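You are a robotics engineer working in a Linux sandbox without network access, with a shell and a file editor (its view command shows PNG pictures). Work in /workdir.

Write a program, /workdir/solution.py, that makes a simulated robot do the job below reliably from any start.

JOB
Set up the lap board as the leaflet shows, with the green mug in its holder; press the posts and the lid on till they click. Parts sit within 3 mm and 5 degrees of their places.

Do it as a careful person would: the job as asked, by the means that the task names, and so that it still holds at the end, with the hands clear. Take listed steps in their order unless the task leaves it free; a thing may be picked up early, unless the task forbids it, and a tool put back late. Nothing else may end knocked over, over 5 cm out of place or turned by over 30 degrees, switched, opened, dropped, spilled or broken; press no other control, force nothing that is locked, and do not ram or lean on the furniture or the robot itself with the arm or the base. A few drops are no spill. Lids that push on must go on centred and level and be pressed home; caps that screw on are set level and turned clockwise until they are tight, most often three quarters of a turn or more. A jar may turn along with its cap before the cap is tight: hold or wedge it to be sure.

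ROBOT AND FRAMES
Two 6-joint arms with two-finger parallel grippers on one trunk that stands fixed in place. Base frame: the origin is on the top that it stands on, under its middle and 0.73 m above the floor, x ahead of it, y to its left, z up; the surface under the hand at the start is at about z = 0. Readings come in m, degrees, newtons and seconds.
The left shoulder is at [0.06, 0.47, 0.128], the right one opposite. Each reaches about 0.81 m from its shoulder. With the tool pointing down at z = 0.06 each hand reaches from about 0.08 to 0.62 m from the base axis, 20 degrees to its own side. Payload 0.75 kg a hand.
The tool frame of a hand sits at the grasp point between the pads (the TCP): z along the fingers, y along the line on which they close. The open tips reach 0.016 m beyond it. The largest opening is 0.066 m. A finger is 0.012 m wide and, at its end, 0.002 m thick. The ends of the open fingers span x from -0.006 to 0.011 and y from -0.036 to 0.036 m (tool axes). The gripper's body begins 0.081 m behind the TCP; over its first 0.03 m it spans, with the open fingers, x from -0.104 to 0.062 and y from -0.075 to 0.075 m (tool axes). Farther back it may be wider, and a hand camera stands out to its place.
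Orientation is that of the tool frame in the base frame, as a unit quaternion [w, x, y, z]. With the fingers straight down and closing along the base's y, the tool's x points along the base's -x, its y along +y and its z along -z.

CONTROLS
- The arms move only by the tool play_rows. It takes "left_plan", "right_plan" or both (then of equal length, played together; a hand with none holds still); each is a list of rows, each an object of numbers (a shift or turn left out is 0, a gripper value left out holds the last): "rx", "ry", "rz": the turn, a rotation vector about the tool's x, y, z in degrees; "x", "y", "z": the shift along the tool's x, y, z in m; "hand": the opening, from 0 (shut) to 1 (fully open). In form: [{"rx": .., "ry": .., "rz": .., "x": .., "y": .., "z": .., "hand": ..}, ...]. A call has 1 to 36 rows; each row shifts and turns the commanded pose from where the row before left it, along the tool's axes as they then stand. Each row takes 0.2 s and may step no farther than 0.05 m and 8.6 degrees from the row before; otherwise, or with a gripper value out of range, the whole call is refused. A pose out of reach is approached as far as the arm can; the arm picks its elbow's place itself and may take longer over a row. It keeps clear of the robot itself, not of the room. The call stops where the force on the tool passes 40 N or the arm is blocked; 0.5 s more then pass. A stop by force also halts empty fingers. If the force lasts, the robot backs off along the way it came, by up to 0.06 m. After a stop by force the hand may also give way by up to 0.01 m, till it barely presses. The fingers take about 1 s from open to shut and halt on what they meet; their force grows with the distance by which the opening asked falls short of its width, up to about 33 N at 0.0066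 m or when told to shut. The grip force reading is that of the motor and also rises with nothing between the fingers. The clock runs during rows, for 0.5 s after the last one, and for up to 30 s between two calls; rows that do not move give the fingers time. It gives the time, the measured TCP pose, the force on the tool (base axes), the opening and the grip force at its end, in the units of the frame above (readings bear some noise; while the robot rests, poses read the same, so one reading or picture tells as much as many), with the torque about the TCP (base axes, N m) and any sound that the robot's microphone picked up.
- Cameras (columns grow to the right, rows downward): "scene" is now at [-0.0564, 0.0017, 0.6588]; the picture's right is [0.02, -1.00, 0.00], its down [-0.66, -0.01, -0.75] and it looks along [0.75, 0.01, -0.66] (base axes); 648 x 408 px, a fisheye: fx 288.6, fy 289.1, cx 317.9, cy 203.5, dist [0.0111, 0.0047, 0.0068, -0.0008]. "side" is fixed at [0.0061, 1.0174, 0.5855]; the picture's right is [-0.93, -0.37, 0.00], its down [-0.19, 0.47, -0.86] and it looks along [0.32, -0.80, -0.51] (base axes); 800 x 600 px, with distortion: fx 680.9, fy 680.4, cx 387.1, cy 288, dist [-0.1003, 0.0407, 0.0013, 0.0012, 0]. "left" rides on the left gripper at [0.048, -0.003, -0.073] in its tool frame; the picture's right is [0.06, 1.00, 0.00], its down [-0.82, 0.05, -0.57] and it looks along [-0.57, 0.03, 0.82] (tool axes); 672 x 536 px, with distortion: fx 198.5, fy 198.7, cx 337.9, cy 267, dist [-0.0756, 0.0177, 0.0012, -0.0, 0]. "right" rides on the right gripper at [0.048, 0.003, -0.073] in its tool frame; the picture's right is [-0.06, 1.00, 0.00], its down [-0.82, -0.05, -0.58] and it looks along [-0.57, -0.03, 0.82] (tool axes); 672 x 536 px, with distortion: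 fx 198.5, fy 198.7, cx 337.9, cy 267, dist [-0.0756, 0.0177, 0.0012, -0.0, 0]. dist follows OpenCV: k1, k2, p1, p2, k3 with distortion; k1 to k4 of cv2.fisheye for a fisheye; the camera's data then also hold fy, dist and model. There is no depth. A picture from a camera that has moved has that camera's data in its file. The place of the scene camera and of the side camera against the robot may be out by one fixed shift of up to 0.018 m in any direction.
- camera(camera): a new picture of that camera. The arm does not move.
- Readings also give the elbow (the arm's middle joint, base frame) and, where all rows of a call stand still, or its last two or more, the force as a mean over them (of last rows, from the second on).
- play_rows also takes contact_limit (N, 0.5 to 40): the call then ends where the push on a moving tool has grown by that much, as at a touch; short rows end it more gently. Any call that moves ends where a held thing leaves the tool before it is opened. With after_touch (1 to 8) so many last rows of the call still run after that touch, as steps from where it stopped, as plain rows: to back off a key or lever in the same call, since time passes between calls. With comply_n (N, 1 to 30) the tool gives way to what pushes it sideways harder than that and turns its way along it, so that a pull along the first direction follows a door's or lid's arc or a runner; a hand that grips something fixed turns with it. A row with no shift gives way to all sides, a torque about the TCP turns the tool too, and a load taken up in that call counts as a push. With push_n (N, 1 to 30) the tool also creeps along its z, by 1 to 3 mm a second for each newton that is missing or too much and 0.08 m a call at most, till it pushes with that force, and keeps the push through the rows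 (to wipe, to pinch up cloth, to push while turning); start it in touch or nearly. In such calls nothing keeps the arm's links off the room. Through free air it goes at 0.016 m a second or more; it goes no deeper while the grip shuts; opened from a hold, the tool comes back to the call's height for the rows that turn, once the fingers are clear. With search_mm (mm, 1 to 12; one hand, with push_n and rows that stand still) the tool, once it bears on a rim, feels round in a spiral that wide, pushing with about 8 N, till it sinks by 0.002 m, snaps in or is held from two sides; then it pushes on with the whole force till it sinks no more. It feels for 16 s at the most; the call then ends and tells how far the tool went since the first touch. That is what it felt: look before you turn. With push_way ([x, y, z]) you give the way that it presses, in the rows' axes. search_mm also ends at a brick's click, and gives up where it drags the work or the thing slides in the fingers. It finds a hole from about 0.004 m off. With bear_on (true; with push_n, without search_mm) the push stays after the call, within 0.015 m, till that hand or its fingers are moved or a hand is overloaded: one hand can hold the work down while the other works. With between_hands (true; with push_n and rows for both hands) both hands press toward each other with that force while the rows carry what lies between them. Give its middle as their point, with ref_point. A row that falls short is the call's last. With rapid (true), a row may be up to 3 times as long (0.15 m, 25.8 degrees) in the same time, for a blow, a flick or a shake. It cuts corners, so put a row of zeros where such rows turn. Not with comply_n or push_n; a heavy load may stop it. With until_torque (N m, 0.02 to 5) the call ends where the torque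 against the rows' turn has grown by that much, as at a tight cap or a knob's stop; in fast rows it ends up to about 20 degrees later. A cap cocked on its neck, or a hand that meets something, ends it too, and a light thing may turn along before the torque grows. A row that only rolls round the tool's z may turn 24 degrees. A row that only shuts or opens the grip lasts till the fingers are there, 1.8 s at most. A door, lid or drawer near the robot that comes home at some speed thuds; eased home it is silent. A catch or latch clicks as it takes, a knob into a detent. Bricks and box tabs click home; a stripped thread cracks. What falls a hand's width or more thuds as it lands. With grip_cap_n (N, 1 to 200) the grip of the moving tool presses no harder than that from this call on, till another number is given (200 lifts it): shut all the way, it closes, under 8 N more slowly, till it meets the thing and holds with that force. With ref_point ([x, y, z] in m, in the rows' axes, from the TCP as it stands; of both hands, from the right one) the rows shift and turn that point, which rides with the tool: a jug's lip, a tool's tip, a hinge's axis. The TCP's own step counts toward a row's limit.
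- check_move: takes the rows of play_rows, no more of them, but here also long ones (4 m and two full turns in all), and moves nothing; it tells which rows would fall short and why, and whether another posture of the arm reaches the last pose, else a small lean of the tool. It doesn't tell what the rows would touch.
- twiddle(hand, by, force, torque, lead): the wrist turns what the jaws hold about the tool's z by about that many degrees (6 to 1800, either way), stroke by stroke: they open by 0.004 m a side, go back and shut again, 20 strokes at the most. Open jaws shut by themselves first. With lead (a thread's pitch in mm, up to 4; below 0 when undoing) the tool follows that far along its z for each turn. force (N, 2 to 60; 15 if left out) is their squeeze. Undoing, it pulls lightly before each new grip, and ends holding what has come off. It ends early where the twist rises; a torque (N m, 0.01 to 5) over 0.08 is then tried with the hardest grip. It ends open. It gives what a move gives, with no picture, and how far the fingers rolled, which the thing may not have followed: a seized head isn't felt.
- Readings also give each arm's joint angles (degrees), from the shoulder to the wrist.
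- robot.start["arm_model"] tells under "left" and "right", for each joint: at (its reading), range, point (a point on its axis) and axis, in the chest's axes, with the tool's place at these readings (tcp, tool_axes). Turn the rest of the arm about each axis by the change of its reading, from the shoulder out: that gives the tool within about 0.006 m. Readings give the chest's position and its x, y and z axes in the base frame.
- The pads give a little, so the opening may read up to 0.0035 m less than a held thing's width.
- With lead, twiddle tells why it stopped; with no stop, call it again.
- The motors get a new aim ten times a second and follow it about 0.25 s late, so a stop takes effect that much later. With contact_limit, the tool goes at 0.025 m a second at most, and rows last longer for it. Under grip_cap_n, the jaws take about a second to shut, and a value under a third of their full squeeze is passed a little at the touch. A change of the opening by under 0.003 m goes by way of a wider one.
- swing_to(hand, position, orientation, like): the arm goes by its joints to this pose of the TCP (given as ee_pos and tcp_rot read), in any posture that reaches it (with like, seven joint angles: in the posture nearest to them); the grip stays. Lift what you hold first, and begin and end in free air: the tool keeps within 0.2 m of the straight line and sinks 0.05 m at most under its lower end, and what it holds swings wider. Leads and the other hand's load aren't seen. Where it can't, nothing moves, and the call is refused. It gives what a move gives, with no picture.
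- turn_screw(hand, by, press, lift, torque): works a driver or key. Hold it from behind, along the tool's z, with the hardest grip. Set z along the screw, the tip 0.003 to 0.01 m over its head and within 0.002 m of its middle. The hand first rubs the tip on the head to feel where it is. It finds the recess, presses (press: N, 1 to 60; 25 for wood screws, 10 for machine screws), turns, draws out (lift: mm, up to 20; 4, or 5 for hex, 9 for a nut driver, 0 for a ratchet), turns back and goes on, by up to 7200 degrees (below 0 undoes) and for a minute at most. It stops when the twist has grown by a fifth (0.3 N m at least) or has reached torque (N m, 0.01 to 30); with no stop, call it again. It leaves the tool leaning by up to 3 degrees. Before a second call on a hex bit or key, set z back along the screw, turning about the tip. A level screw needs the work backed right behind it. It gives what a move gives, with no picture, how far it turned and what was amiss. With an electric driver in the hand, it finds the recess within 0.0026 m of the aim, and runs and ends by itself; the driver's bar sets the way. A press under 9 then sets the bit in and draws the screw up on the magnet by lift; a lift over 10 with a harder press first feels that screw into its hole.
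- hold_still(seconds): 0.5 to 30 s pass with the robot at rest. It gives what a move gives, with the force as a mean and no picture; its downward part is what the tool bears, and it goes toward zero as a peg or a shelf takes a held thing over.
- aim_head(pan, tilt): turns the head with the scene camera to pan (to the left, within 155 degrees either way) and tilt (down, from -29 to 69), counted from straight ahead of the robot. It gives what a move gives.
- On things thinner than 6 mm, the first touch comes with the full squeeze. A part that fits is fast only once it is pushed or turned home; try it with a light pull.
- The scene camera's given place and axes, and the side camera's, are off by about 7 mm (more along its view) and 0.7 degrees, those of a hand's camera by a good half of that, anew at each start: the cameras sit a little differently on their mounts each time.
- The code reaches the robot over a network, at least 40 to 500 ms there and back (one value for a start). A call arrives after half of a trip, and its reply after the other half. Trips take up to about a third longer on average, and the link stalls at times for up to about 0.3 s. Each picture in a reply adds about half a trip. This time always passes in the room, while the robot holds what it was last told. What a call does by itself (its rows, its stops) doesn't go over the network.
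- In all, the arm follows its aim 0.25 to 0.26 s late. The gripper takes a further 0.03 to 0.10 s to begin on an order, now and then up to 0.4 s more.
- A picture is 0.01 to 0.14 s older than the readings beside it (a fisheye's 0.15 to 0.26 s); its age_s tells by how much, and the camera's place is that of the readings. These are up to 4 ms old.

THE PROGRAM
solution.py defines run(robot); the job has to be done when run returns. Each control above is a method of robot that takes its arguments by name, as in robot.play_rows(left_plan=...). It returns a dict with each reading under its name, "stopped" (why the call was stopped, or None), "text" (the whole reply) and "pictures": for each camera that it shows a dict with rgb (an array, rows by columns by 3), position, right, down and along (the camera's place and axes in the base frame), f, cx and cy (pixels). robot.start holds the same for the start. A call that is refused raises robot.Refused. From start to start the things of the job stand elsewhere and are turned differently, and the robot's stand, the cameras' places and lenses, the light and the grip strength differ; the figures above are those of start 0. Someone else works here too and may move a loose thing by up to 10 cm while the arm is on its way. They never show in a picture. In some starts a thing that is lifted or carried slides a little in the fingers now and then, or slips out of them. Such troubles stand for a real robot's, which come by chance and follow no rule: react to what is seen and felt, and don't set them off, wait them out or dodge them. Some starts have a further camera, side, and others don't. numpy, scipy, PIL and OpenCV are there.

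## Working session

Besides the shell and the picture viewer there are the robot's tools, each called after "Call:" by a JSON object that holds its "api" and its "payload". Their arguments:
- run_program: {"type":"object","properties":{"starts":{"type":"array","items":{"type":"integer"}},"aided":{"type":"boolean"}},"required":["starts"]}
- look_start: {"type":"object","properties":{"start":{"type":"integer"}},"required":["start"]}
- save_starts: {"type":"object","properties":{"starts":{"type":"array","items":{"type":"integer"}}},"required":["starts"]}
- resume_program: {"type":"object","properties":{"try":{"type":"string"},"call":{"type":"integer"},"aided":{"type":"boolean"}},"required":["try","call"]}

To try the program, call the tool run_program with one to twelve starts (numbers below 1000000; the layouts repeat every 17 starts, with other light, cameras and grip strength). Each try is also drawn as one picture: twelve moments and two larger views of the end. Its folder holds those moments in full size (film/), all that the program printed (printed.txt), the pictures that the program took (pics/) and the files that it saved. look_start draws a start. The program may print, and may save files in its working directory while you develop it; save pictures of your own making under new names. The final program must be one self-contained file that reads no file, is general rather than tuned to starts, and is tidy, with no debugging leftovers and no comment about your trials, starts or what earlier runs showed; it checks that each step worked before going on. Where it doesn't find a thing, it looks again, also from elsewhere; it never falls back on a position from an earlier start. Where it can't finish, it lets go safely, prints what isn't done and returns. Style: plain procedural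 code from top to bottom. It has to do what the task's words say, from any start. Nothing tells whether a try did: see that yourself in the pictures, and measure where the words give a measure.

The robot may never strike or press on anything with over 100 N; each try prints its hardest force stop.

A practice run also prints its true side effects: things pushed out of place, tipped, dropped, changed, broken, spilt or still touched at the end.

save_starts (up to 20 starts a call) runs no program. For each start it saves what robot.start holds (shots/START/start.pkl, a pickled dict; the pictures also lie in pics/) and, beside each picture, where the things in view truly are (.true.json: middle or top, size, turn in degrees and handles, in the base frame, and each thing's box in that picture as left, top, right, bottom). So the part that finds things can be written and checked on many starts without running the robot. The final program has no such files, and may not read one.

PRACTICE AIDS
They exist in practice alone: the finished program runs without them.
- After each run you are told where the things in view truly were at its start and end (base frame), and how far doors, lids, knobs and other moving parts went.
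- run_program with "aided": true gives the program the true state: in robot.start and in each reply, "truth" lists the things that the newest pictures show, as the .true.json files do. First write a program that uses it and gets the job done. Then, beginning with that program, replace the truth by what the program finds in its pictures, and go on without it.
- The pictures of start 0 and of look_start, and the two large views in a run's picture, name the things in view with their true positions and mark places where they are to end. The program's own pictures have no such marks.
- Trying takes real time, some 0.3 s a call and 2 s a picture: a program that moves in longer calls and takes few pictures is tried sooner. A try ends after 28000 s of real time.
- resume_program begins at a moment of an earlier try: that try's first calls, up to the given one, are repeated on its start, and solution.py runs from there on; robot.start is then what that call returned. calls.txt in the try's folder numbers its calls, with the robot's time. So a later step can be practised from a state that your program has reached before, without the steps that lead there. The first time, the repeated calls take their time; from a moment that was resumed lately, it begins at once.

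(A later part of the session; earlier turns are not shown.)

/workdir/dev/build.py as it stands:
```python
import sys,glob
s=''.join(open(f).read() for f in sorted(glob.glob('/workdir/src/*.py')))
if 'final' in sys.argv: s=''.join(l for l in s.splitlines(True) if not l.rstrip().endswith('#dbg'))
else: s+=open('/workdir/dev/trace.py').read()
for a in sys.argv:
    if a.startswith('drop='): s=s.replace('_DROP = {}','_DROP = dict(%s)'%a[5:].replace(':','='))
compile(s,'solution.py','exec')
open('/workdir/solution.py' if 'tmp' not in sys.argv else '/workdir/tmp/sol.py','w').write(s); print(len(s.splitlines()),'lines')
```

View /workdir/runs/022_start209/film.png

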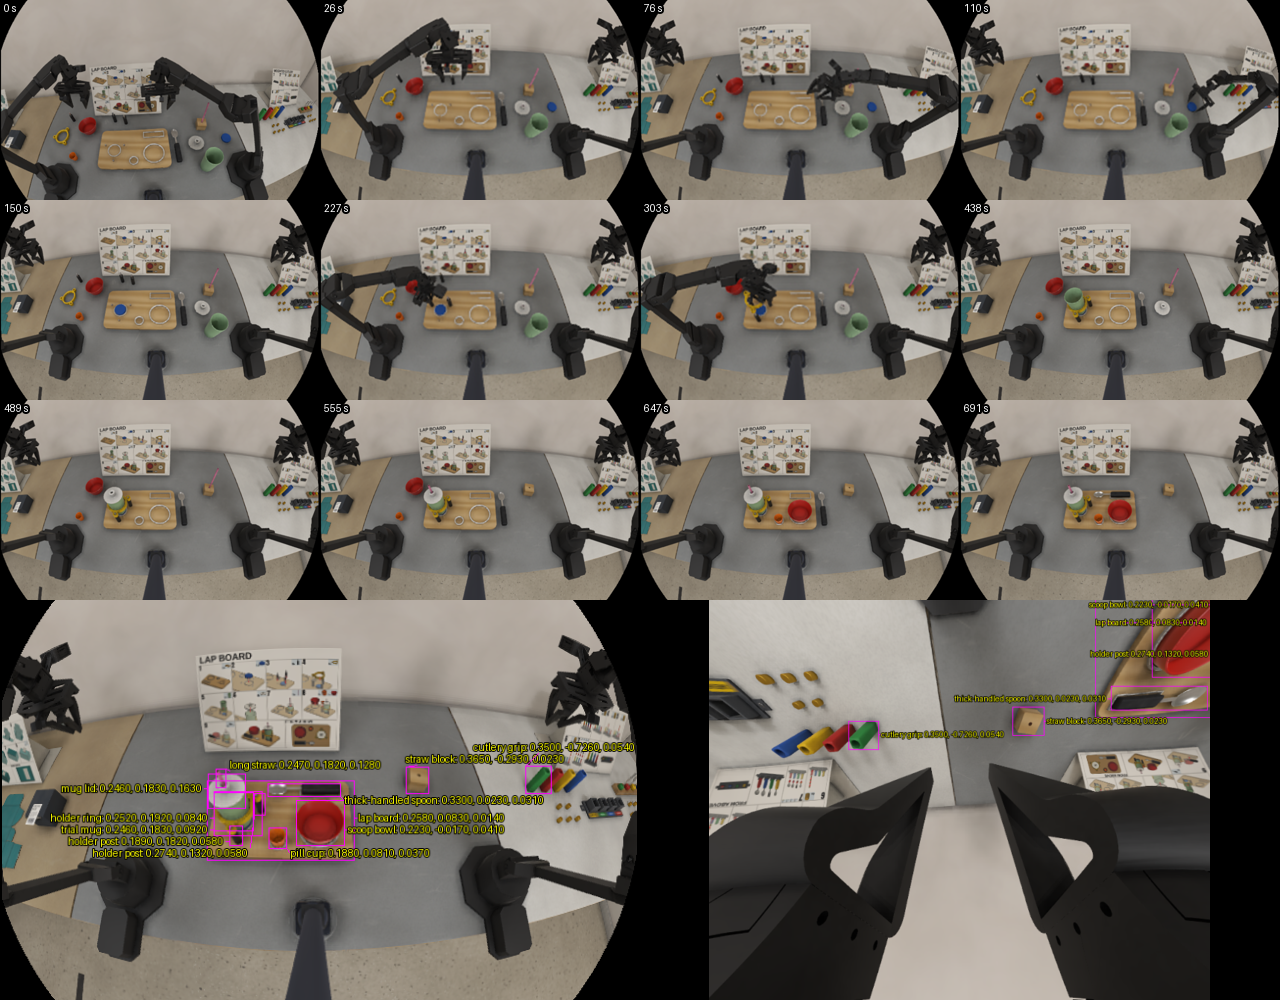

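```bash
cd /workdir && ls runs/022_start211/pics | wc -l && ls runs/022_start211/pics | tail -50 | tr '\n' ' ' && tail -150 runs/022_start211/calls.txt | cut -c1-110 | grep -v hold_still | head -130
```

```text
244
521_left.json 521_left.png 525_left.json 525_left.png 528_scene.json 528_scene.png 532_right.json 532_right.png 539_right.json 539_right.png 544_right.json 544_right.png 548_right.json 548_right.png 559_right.json 559_right.png 567_right.json 567_right.png 574_right.json 574_right.png 585_right.json 585_right.png 588_right.json 588_right.png 601_right.json 601_right.png 612_right.json 612_right.png 625_right.json 625_right.png 640_right.json 640_right.png 646_scene.json 646_scene.png 650_right.json 650_right.png 655_right.json 655_right.png 660_right.json 660_right.png 663_right.json 663_right.png 666_right.json 666_right.png 672_right.json 672_right.png 676_right.json 676_right.png 680_scene.json 680_scene.png 484 672.1 s camera
485 673.6 s play_rows
486 679.7 s play_rows
488 680.9 s camera
489 682.6 s play_rows
490 683.7 s play_rows
491 684.7 s play_rows
492 685.8 s play_rows
493 687.0 s play_rows
495 688.3 s camera
496 689.5 s play_rows
497 690.8 s play_rows
498 693.0 s play_rows
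500 694.3 s camera
501 699.1 s play_rows
502 703.4 s play_rows
504 704.7 s camera
505 706.2 s play_rows
506 707.3 s play_rows
507 708.4 s play_rows
508 709.4 s play_rows
509 710.5 s play_rows
510 711.5 s play_rows
511 712.6 s play_rows
512 713.6 s play_rows
514 714.9 s camera
515 716.3 s play_rows
516 717.7 s play_rows
517 718.7 s play_rows
518 719.6 s play_rows
519 721.0 s play_rows
520 722.0 s play_rows
522 723.3 s camera
523 724.6 s play_rows
524 725.7 s play_rows
525 726.8 s play_rows
526 727.8 s play_rows
527 728.9 s play_rows
529 730.2 s camera
530 731.5 s play_rows
531 732.6 s play_rows
532 733.6 s play_rows
533 734.7 s play_rows
534 736.0 s play_rows
535 737.0 s play_rows
536 737.9 s play_rows
537 739.3 s play_rows
538 740.4 s play_rows
540 741.6 s camera
541 743.1 s play_rows
543 744.4 s camera
544 745.9 s play_rows
545 746.9 s play_rows
546 748.0 s play_rows
547 749.0 s play_rows
548 750.1 s play_rows
549 751.2 s play_rows
550 752.2 s play_rows
551 753.5 s play_rows
552 754.5 s play_rows
553 755.4 s play_rows
555 756.7 s camera
556 758.1 s play_rows
557 759.2 s play_rows
558 760.2 s play_rows
559 761.3 s play_rows
560 762.3 s play_rows
561 763.4 s play_rows
562 764.4 s play_rows
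563 765.5 s play_rows
564 766.5 s play_rows
566 767.8 s camera
567 769.7 s play_rows
568 770.8 s play_rows
569 771.9 s play_rows
570 772.9 s play_rows
571 774.0 s play_rows
572 775.1 s play_rows
573 776.1 s play_rows
574 777.2 s play_rows
575 778.2 s play_rows
576 779.3 s play_rows
577 780.3 s play_rows
579 781.6 s camera
580 783.0 s play_rows
581 784.1 s play_rows
582 785.2 s play_rows
583 786.2 s play_rows
584 787.3 s play_rows
585 788.4 s play_rows
586 789.4 s play_rows
587 790.5 s play_rows
588 791.5 s play_rows
589 792.6 s play_rows
590 793.6 s play_rows
591 795.7 s play_rows
593 797.0 s camera
596 802.6 s play_rows
597 807.8 s play_rows
599 809.1 s camera
600 811.2 s play_rows
601 816.5 s play_rows
603 817.8 s camera
604 819.7 s play_rows
605 820.7 s play_rows
606 822.0 s play_rows
608 823.3 s camera
609 824.5 s play_rows
610 825.6 s play_rows
611 827.8 s play_rows
613 829.1 s camera
614 830.4 s play_rows
616 831.7 s camera
617 833.1 s play_rows
619 834.4 s camera
620 835.8 s play_rows
621 837.0 s play_rows
622 838.1 s play_rows
623 839.0 s play_rows
625 840.3 s camera
626 841.7 s play_rows
627 843.5 s play_rows
629 844.8 s camera
630 850.6 s play_rows
632 851.9 s camera
```

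View /workdir/runs/022_start211/film.png

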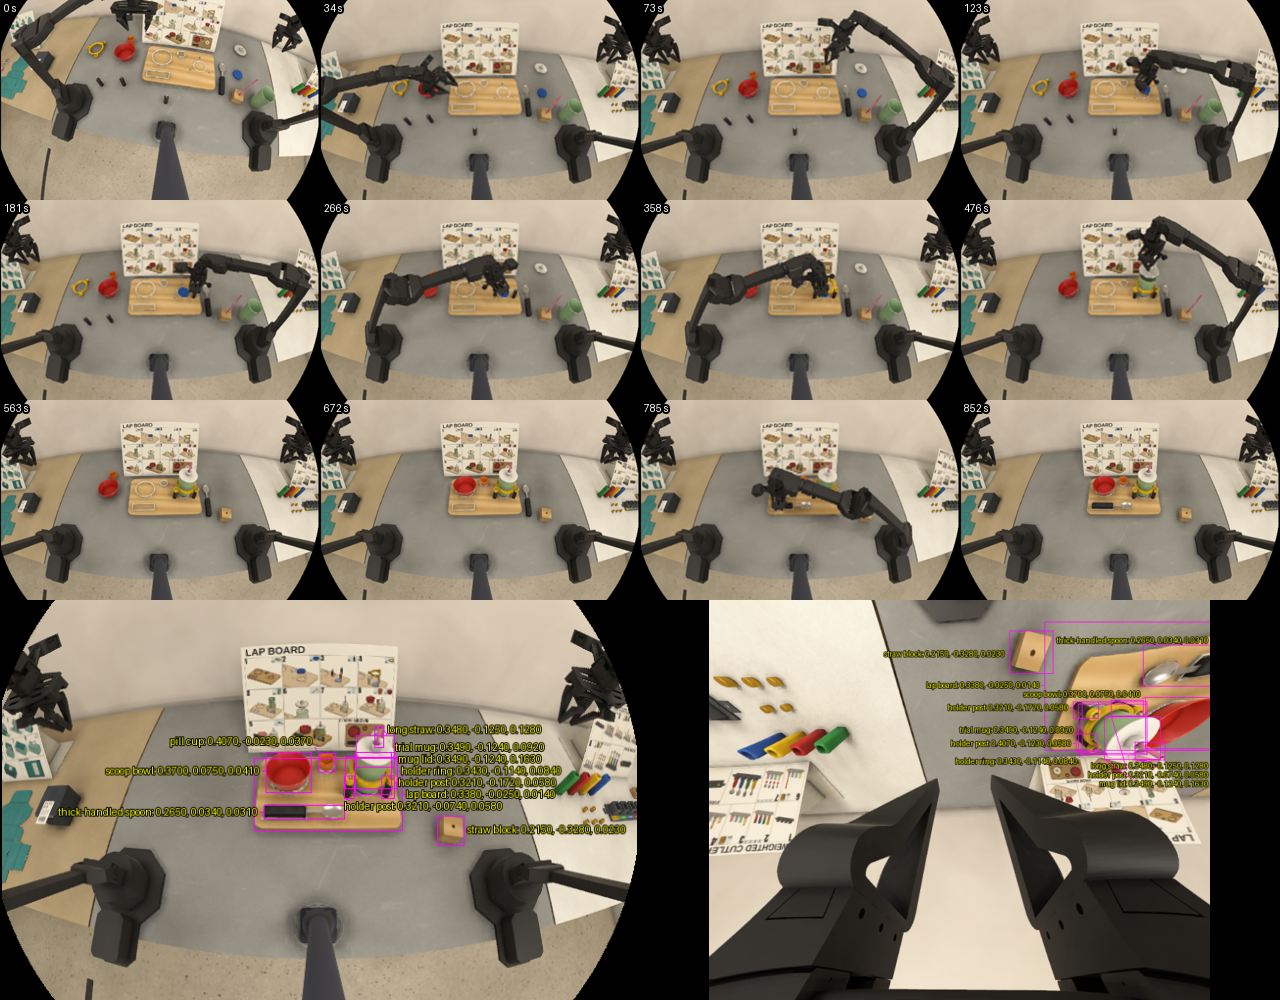

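```bash
cd /workdir && python - <<'E'
import cv2,numpy as np
ns=['525_left','544_right','548_right','559_right','567_right','574_right','585_right','588_right','601_right','612_right','625_right','640_right']
ims=[]
for n in ns:
    im=cv2.imread(f'runs/022_start211/pics/{n}.png')[60:400,130:550].copy(); cv2.putText(im,n,(5,20),0,.6,(0,255,255),2); ims.append(im)
cv2.imwrite('tmp/a.png',np.vstack([np.hstack(ims[i:i+4]) for i in (0,4,8)]))
E
```

```text
(no output)
```

View /workdir/tmp/a.png

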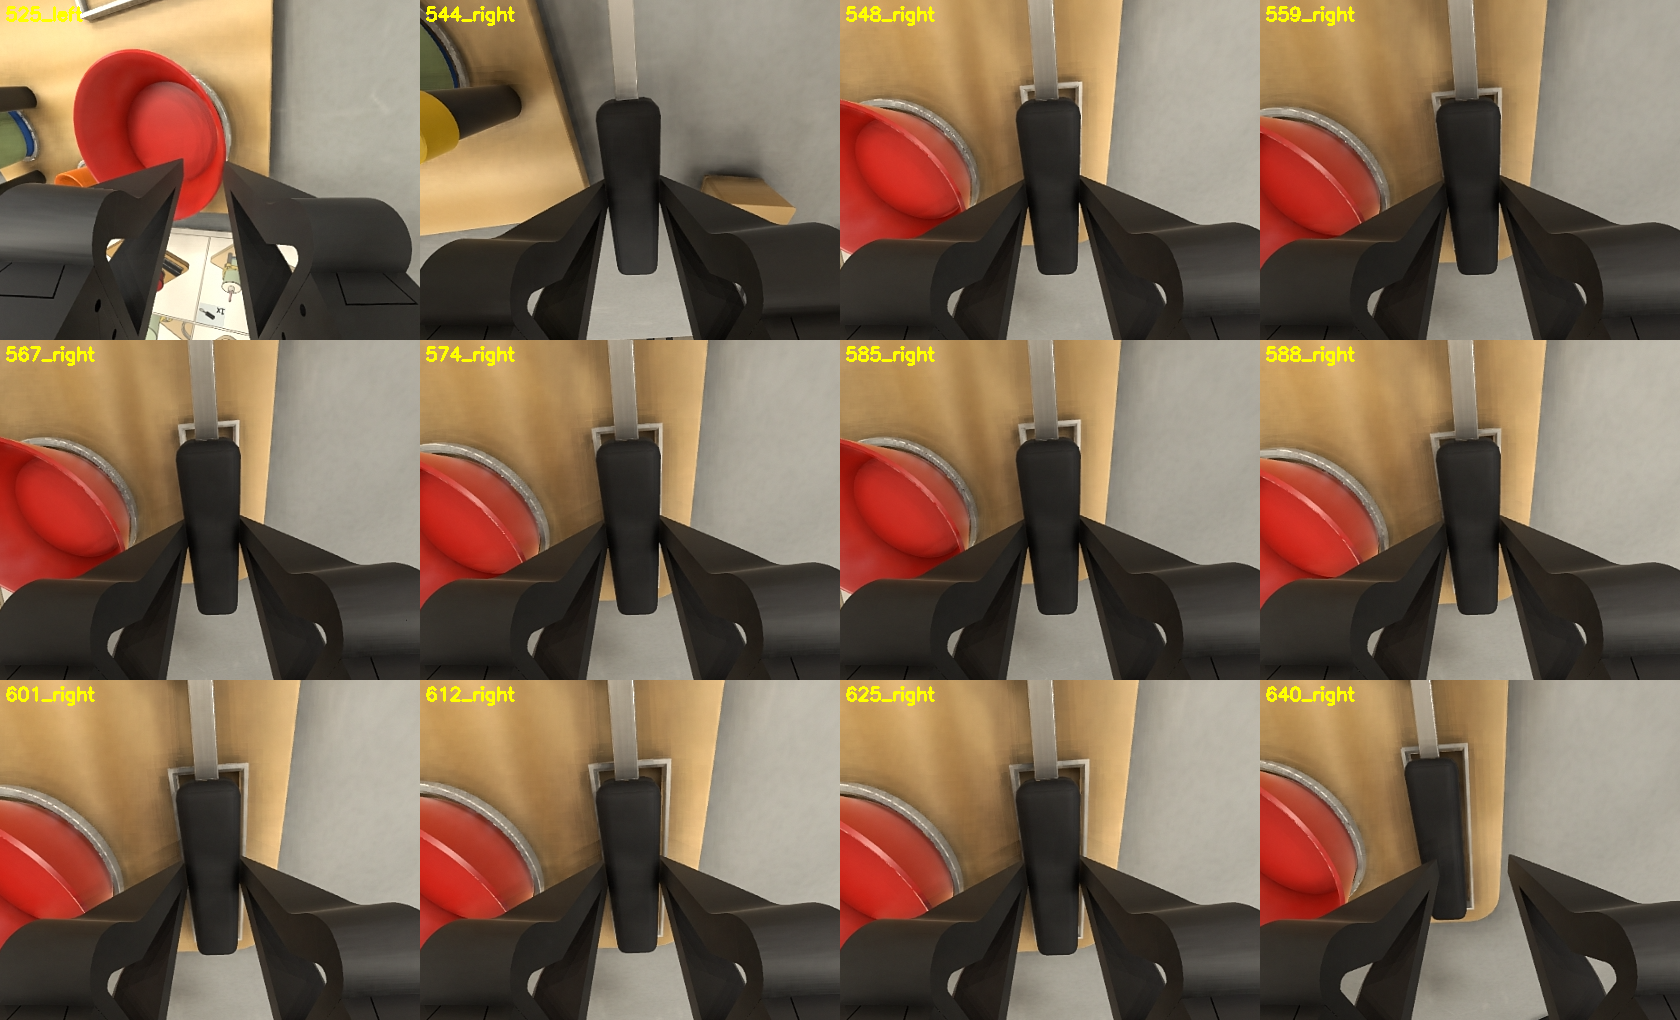

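```bash
cd /workdir && python dev/build.py && cat dev/trace.py | head -150; cat dev/an.py
```

```text
1588 lines


# ================================================================ tracing (development only)
import json, pickle, sys, time, traceback, os
np.set_printoptions(suppress=True, linewidth=220, precision=2)
_KIND={'lap board':'board','holder ring':'ring','grip pad':'pad','trial mug':'mug','long straw':'straw','scoop bowl':'bowl','pill cup':'cup','thick-handled spoon':'spoon','holder post':'post','mug lid':'lid','straw block':'block','leaflet':'leaflet'}
_D = Record(log=None, calls=[], t=0, view=None, fits=[], truth=[], n=0, moves=[], quiet=0, w=None, dir='.', views=[], draw=True)
def _say(*a):
    print('[%d %.0f]' % (len(_D.calls), _D.t), *a, file=_D.log, flush=True)
class _Robot:
    def __init__(s, robot): s._r = robot; s.start = robot.start; s.Refused = robot.Refused
    def __getattr__(s, name):
        def call(**k):
            try: r = getattr(s._r, name)(**k)
            except s._r.Refused as e:
                _D.calls.append((name, k, str(e))); _say('REFUSED', name, e); raise
            c = dict(r); c['pictures'] = {n: dict(p, rgb=cv2.imencode('.png', p['rgb'], [cv2.IMWRITE_PNG_COMPRESSION, 1])[1] if _D.dir == '.' else None) for n, p in (r.get('pictures') or {}).items()}
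            _D.calls.append((name, k, c)); _D.t = r.get('t', _D.t)
            if name == 'camera': _D.truth = r.get('truth') or []
            else:
                extra = [l for l in r['text'].split('\n') if l and not l.startswith(('t:', 'left', 'right', 'chest', 'head'))]
                if extra or r['stopped']: _say('TEXT', name, r['stopped'], '|'.join(extra)[:400])
            return r
        return call
def _vs_truth(name, T):
    c = apply(T, KINDS[name].shape.corners); m = KINDS[name].shape.corners; m = apply(T, (m.min(0) + m.max(0)) / 2)[0]
    ts = [t for t in _D.truth if _KIND.get(t['name']) == name]
    if not ts: return ''
    t = min(ts, key=lambda t: norm(np.array(t['centre']) * 1000 - m)); p = KINDS[name].period
    yaw = (np.degrees(np.arctan2(T[1, 0], T[0, 0])) - t['yaw'] + p / 2) % p - p / 2 if p else 0
    return 'ERR %s yaw %.1f tilt %.1f/%s z %s' % ((m - np.array(t['centre']) * 1000).round(1), yaw, angle(T[:3, 2], [0, 0, 1]), t['tilt'], t['foot_top_z'])
def _flush():
    if _D.view is None or not _D.draw: return
    im = cv2.resize(np.ascontiguousarray(_D.view.lens['rgb'][..., ::-1]), None, fx=2, fy=2, interpolation=cv2.INTER_CUBIC)
    for f in _D.fits:
        if hasattr(f, 'shown'):
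            for u, wt, m in zip(*f.shown):
                cv2.circle(im, tuple(np.round(((u + .5) * 2 - .5) * 16).astype(int).tolist()), 20, (0, 0, 255) if wt == 0 else (0, 255, 0) if abs(m) < .8 else (255, 0, 0) if m > 0 else (255, 0, 255), -1, cv2.LINE_AA, 4)
    cv2.imwrite('%s/v%03d.jpg' % (_D.dir, _D.n), im, [cv2.IMWRITE_JPEG_QUALITY, 88]); _D.view = None; _D.fits = []
def _wrap(name):
    def deco(f):
        g = globals().get(name)
        if g: globals()[name] = lambda *a, **k: f(g, *a, **k)
    return deco
@_wrap('look')
def _(g, w, arm=None):
    _flush(); v = g(w, arm); _D.view = v; _D.n = len(_D.calls); _say('LOOK', arm.name if arm else 'scene', 'v%03d' % _D.n)
    _D.views.append(dict(n=_D.n, arm=arm and arm.name, T=v.T, truth=_D.truth, arms=[{k: (x.name if k == 'held' and x else x) for k, x in vars(a).items()} for a in w.arms], things=[(t.name, t.T) for t in w.things]))
    return v
@_wrap('read')
def _(g, w, r): _D.w = w; return g(w, r)
@_wrap('fit_outline')
def _(g, view, shape, T, others, about, spread, reach, *a, **k):
    f = g(view, shape, T, others, about, spread, reach, *a, **k)
    if f.count: f.shown = view.shown
    name = next((n for n, k in KINDS.items() if k.shape is shape), 'fingers')
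    if not _D.quiet and T[2, 3] > -999:
        _D.fits.append(f); _say('  fit', name, 'share %.2f n %d' % (f.share, f.count), 'moved', unpose(inv(about) @ f.T @ inv(T) @ about).round(1), _vs_truth(name, f.T) if name in KINDS else '')
        if _D.views: _D.views[-1].setdefault('fits', []).append((name, T, about, spread, reach, f.T, f.share))
    return f
@_wrap('search')
def _(g, w, view, thing, *a, **k):
    _D.quiet += 1; t0 = time.time()
    try: fs = g(w, view, thing, *a, **k)
    finally: _D.quiet -= 1
    f = max(fs, key=lambda f: f.score, default=Record(share=0))
    _D.fits.append(f); _say('  search', thing.name, a, 'share %.2f' % f.share, (str(unpose(f.T).round(0)) + ' n %d ' % f.count + _vs_truth(thing.name, f.T)) if f.share else '', '%.1fs' % (time.time() - t0)); return fs
@_wrap('adjust')
def _(g, w, shots):
    t0 = time.time(); r = g(w, shots)
    _say('  adjust', *[np.r_[a.offsets, unpose(a.mount @ inv(a.given_mount))] for a in w.arms], unpose(w.scene_error), _vs_truth('board', named(w, 'board').T), '%.1fs' % (time.time() - t0))
    _say('   worst %.1f' % r); return r
@_wrap('misfit')
def _(g, thing, *a): r = g(thing, *a); _say('   misfit', thing.name, r.round(1)); return r
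@_wrap('plan_move')
def _(g, w, arm, thing, *a):
    r = g(w, arm, thing, *a)
    if r[1] is not None and sys._getframe(2).f_code.co_name == 'approach': _say('   plan', arm.name, thing.name, 'cost %.1f tilt %.0f' % (r[0], -np.sign(r[1][2, 0]) * angle(r[1][:3, 2], [0, 0, -1])), apply(r[1], PINCH)[0].round())
    return r
@_wrap('follow')
def _(g, w, arm, way, *a, **k):
    q0, b0 = joints(arm), arm.bias; g(w, arm, way, *a, **k)
    _D.moves.append((len(_D.calls), arm.name, q0, np.array(way), joints(arm), arm.command + arm.offsets, b0, a, k))
    _say('    move', arm.name[0], len(way), 'at', apply(tool(arm), PINCH)[0].round(1), 'miss', (apply(tool(arm), PINCH) - apply(tool(arm, way[-1]), PINCH))[0].round(1), (joints(arm) - way[-1]).round(2), 'F', arm.force, 'open %.1f' % arm.opening)
@_wrap('press')
def _(g, w, arm, T, point, forces, *a, **k):
    g(w, arm, T, point, forces, *a, **k); _say('    press', np.round(forces[-1], 1), len(forces), 'miss', (apply(tool(arm), point) - apply(T, point))[0].round(1), unpose(tool(arm) @ inv(T))[3:].round(1), 'F', arm.force, 'open %.1f' % arm.opening, 'clicked', w.clicked)
@_wrap('settle')
def _(g, w, arm, T, point, *a, **k):
    n = len(_D.calls); r = g(w, arm, T, point, *a, **k); _say('   settle', len(_D.calls) - n, 'miss', (apply(tool(arm), point) - apply(T, point))[0].round(1), unpose(tool(arm) @ inv(T))[3:].round(1), 'bias', arm.bias); return r
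@_wrap('set_fingers')
def _(g, w, arm, *a, **k): g(w, arm, *a, **k); _say('   fingers', a, '-> %.1f' % arm.opening, _D.calls[-1][2].get(arm.name + '_grip_force'))
for _n in 'measure_swing centre is_fast pick place seat park survey calibrate find_all relay clear_hand approach release let_go inspect hunt'.split():
    @_wrap(_n)
    def _(g, *a, _n=_n, **k):
        _say(_n.upper(), *[x.name for x in a if hasattr(x, 'name')])
        try: return g(*a, **k)
        except Trouble as e: _say('TROUBLE', _n, e); raise
_DROP = {}
def _slip(w, arm, mode):
    t = arm.held
    if t and not hasattr(t, 'fate'):
        p = _DROP.get(t.name, _DROP.get('all', 0)); t.fate = _D.rng.choice(['lift', 'way'], p=[1 - _DROP.get('way', 0), _DROP.get('way', 0)]) if _D.rng.random() < p else None
    if t and t.fate == mode: t.fate = None; return True
def _open(w, arm):
    a = _D.rng.uniform(0, 7); P = pose(*apply(tool(arm), PINCH)[0]); k = _DROP.get('tilt', 0) * dict(cup=2.2, straw=.7).get(arm.held.name, 1)
    for a in a + np.arange(7) * bool(k):
        T = pose(z=15) @ P @ pose(rx=k * np.cos(a), ry=k * np.sin(a)) @ inv(P) @ tool(arm); q = solve_joints(arm, T)
        if k and leeway(arm, q) > 0 and clearance(w, arm, q, arm.opening, arm.held) > 10: travel(w, arm, q); break
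    _say('INJECTED DROP', arm.held.name, (tool(arm) @ arm.hold)[:3, 3].round()); set_fingers(w, arm, arm.opening + 9); set_fingers(w, arm, 0)
@_wrap('follow')
def _(g, w, arm, way, *a, **k):
    if _DROP and len(way) > 6 and _slip(w, arm, 'lift' if a else 'way'):
        n = int(len(way) * (_D.rng.uniform(.6, .95) if a else _D.rng.uniform(.1, .8))) + 1; n = min(n, len(way) - 1); g(w, arm, way[:n], *a, **k); _open(w, arm); way = way[n:]
    g(w, arm, way, *a, **k)
@_wrap('run')
def _(g, robot):
    _D.log = open(_D.dir + '/log.txt', 'w'); t0 = time.time(); _D.rng = np.random.default_rng(int(robot.start['pictures']['scene']['rgb'].sum()))
    try: g(_Robot(robot))
    except Exception: _say(traceback.format_exc()); print(traceback.format_exc()[-700:])
    _flush(); _say('END real %.0f cpu %.0f' % (time.time() - t0, time.process_time()))
    pickle.dump((robot.start, _D.calls), open(_D.dir + '/calls.pkl', 'wb')); pickle.dump((_D.moves, _D.views), open(_D.dir + '/data.pkl', 'wb'))
# anomalies per run: repeated picks/seats, troubles, weak held fits, high forces
import re,sys,glob,numpy as np,collections,subprocess
for d in sorted(sum([glob.glob(f'/workdir/runs/{p}*') for p in sys.argv[1:]],[])):
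    L=open(d+'/log.txt').read().splitlines(); C=collections.Counter(); cur=''; notes=[]; F=(0,'0',''); long=[]
    for l in L:
        n=(re.match(r'\[(\d+)',l) or ['0','0'])[1]
        m=re.search(r'\] PICK (\w+) (\w+)',l)
        if m: cur=m[2]; C['pick',cur]+=1
        if '] SEAT' in l: C['seat',cur]+=1
        if ' plan ' in l: C['plan',cur]+=1
        for k in('RELAY','HUNT','LET_GO','REFUSED','Traceback','thud','INJECTED'):
            if k in l: notes.append('%s@%s'%(k,n))
        m=re.search(r'TROUBLE (\w+) (.*)',l)
        if m and (not notes or m[2][:40] not in notes[-1]): notes.append('[%s]@%s'%(m[2][:60],n))
        m=re.search(r' move .* F \[(.*?)\]',l)
        if m: F=max(F,(round(float(np.linalg.norm(np.array(m[1].split(),float)))),n,cur))
        m=re.search(r'settle (\d+)',l)
        if m and int(m[1])>=9: notes.append('settle%s@%s'%(m[1],n))
    ex=['%s %s x%d'%(*k,v) for k,v in C.items() if v>(3 if k[1]=='post' else 1)]
    print(subprocess.run(['python','/workdir/dev/score.py',d.split('/')[-1]],capture_output=True,text=True).stdout.strip().split(' spoon [')[0],'F',F); 
    if ex or notes: print('      ',', '.join(ex),*notes)
```

Call:
{"api": "run_program", "payload": {"starts": [205,211], "aided": true}}

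```text
start 205: the program ran to its end; ended at 810 s after 480 calls; force stops 0; side effects: none; picture: runs/023_start205/film.png
truly, at the start (base frame, m): lap board middle [0.289, -0.006, 0.014], turned -85.0 degrees; holder ring middle [0.341, 0.441, 0.008], turned 51.0 degrees; grip pad middle [0.293, -0.282, 0.006], turned -92.0 degrees; trial mug middle [0.416, -0.438, 0.063], turned -29.0 degrees; long straw middle [0.288, -0.462, 0.1], turned -105.0 degrees; scoop bowl middle [0.34, 0.262, 0.023], turned -93.0 degrees; pill cup middle [0.508, 0.265, 0.019], turned 146.0 degrees; thick-handled spoon middle [0.525, -0.285, 0.013], turned -170.0 degrees; holder post middle [0.185, 0.32, 0.04], turned 89.0 degrees; holder post middle [0.088, 0.242, 0.04], turned -92.0 degrees; holder post middle [0.128, 0.363, 0.04], turned -15.0 degrees; mug lid middle [0.055, -0.277, 0.016], turned 1.0 degrees; leaflet middle [0.559, -0.021, 0.133], turned -88.0 degrees; straw block middle [0.288, -0.465, 0.023], turned -112.0 degrees
truly, at the end (base frame, m): lap board middle [0.289, -0.006, 0.014], turned -85.0 degrees; holder ring middle [0.303, -0.094, 0.084], turned 35.0 degrees; grip pad middle [0.309, -0.103, 0.024], turned -76.0 degrees; trial mug middle [0.31, -0.102, 0.092], turned 34.0 degrees; long straw middle [0.311, -0.102, 0.128], turned -49.0 degrees; scoop bowl middle [0.314, 0.098, 0.041], turned -80.0 degrees; pill cup middle [0.358, 0.002, 0.037], turned -159.0 degrees; thick-handled spoon middle [0.211, 0.047, 0.031], turned -85.0 degrees; holder post middle [0.366, -0.097, 0.058], turned -155.0 degrees; holder post middle [0.286, -0.154, 0.058], turned -176.0 degrees; holder post middle [0.277, -0.056, 0.058], turned -149.0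 degrees; mug lid middle [0.31, -0.102, 0.163], turned -34.0 degrees; straw block middle [0.287, -0.461, 0.023], turned -113.0 degrees
Trouble: the spoon does not sit well
The lap board is set up.

start 211: the program ran to its end; ended at 810 s after 572 calls; force stops 0; side effects: none; picture: runs/023_start211/film.png
truly, at the start (base frame, m): lap board middle [0.337, -0.03, 0.014], turned -89.0 degrees; holder ring middle [0.408, 0.459, 0.008], turned -126.0 degrees; grip pad middle [0.36, -0.354, 0.006], turned -10.0 degrees; trial mug middle [0.209, -0.451, 0.063], turned -46.0 degrees; long straw middle [0.215, -0.327, 0.1], turned -101.0 degrees; scoop bowl middle [0.369, 0.268, 0.023], turned 86.0 degrees; pill cup middle [0.469, 0.264, 0.019], turned 81.0 degrees; thick-handled spoon middle [0.311, -0.252, 0.013], turned -4.0 degrees; holder post middle [0.175, 0.343, 0.04], turned 100.0 degrees; holder post middle [0.194, 0.228, 0.04], turned 64.0 degrees; holder post middle [0.139, 0.018, 0.04], turned 1.0 degrees; mug lid middle [0.555, -0.402, 0.016], turned 54.0 degrees; straw block middle [0.215, -0.327, 0.023], turned -101.0 degrees; leaflet middle [0.576, -0.007, 0.133], turned -89.0 degrees; cutlery grip middle [0.35, -0.826, 0.054], turned -99.0 degrees
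truly, at the end (base frame, m): lap board middle [0.337, -0.029, 0.014], turned -89.0 degrees; holder ring middle [0.361, -0.127, 0.084], turned -89.0 degrees; grip pad middle [0.35, -0.127, 0.024], turned -67.0 degrees; trial mug middle [0.35, -0.128, 0.092], turned -29.0 degrees; long straw middle [0.35, -0.128, 0.128], turned -89.0 degrees; scoop bowl middle [0.37, 0.07, 0.041], turned 29.0 degrees; pill cup middle [0.407, -0.026, 0.037], turned 21.0 degrees; thick-handled spoon middle [0.264, 0.029, 0.031], turned -89.0 degrees; holder post middle [0.321, -0.078, 0.058], turned 99.0 degrees; holder post middle [0.407, -0.126, 0.058], turned -26.0 degrees; holder post middle [0.323, -0.177, 0.058], turned 21.0 degrees; mug lid middle [0.35, -0.128, 0.163], turned 93.0 degrees; straw block middle [0.214, -0.327, 0.023], turned -101.0 degrees
Trouble: stopped in row 8 (right hand): the held thing left the tool; the commanded pose is now the measured one
Trouble: stopped in row 8 (left hand): the held thing left the tool; the commanded pose is now the measured one
Trouble: the right hand does not get to its place
The lap board is set up.
```

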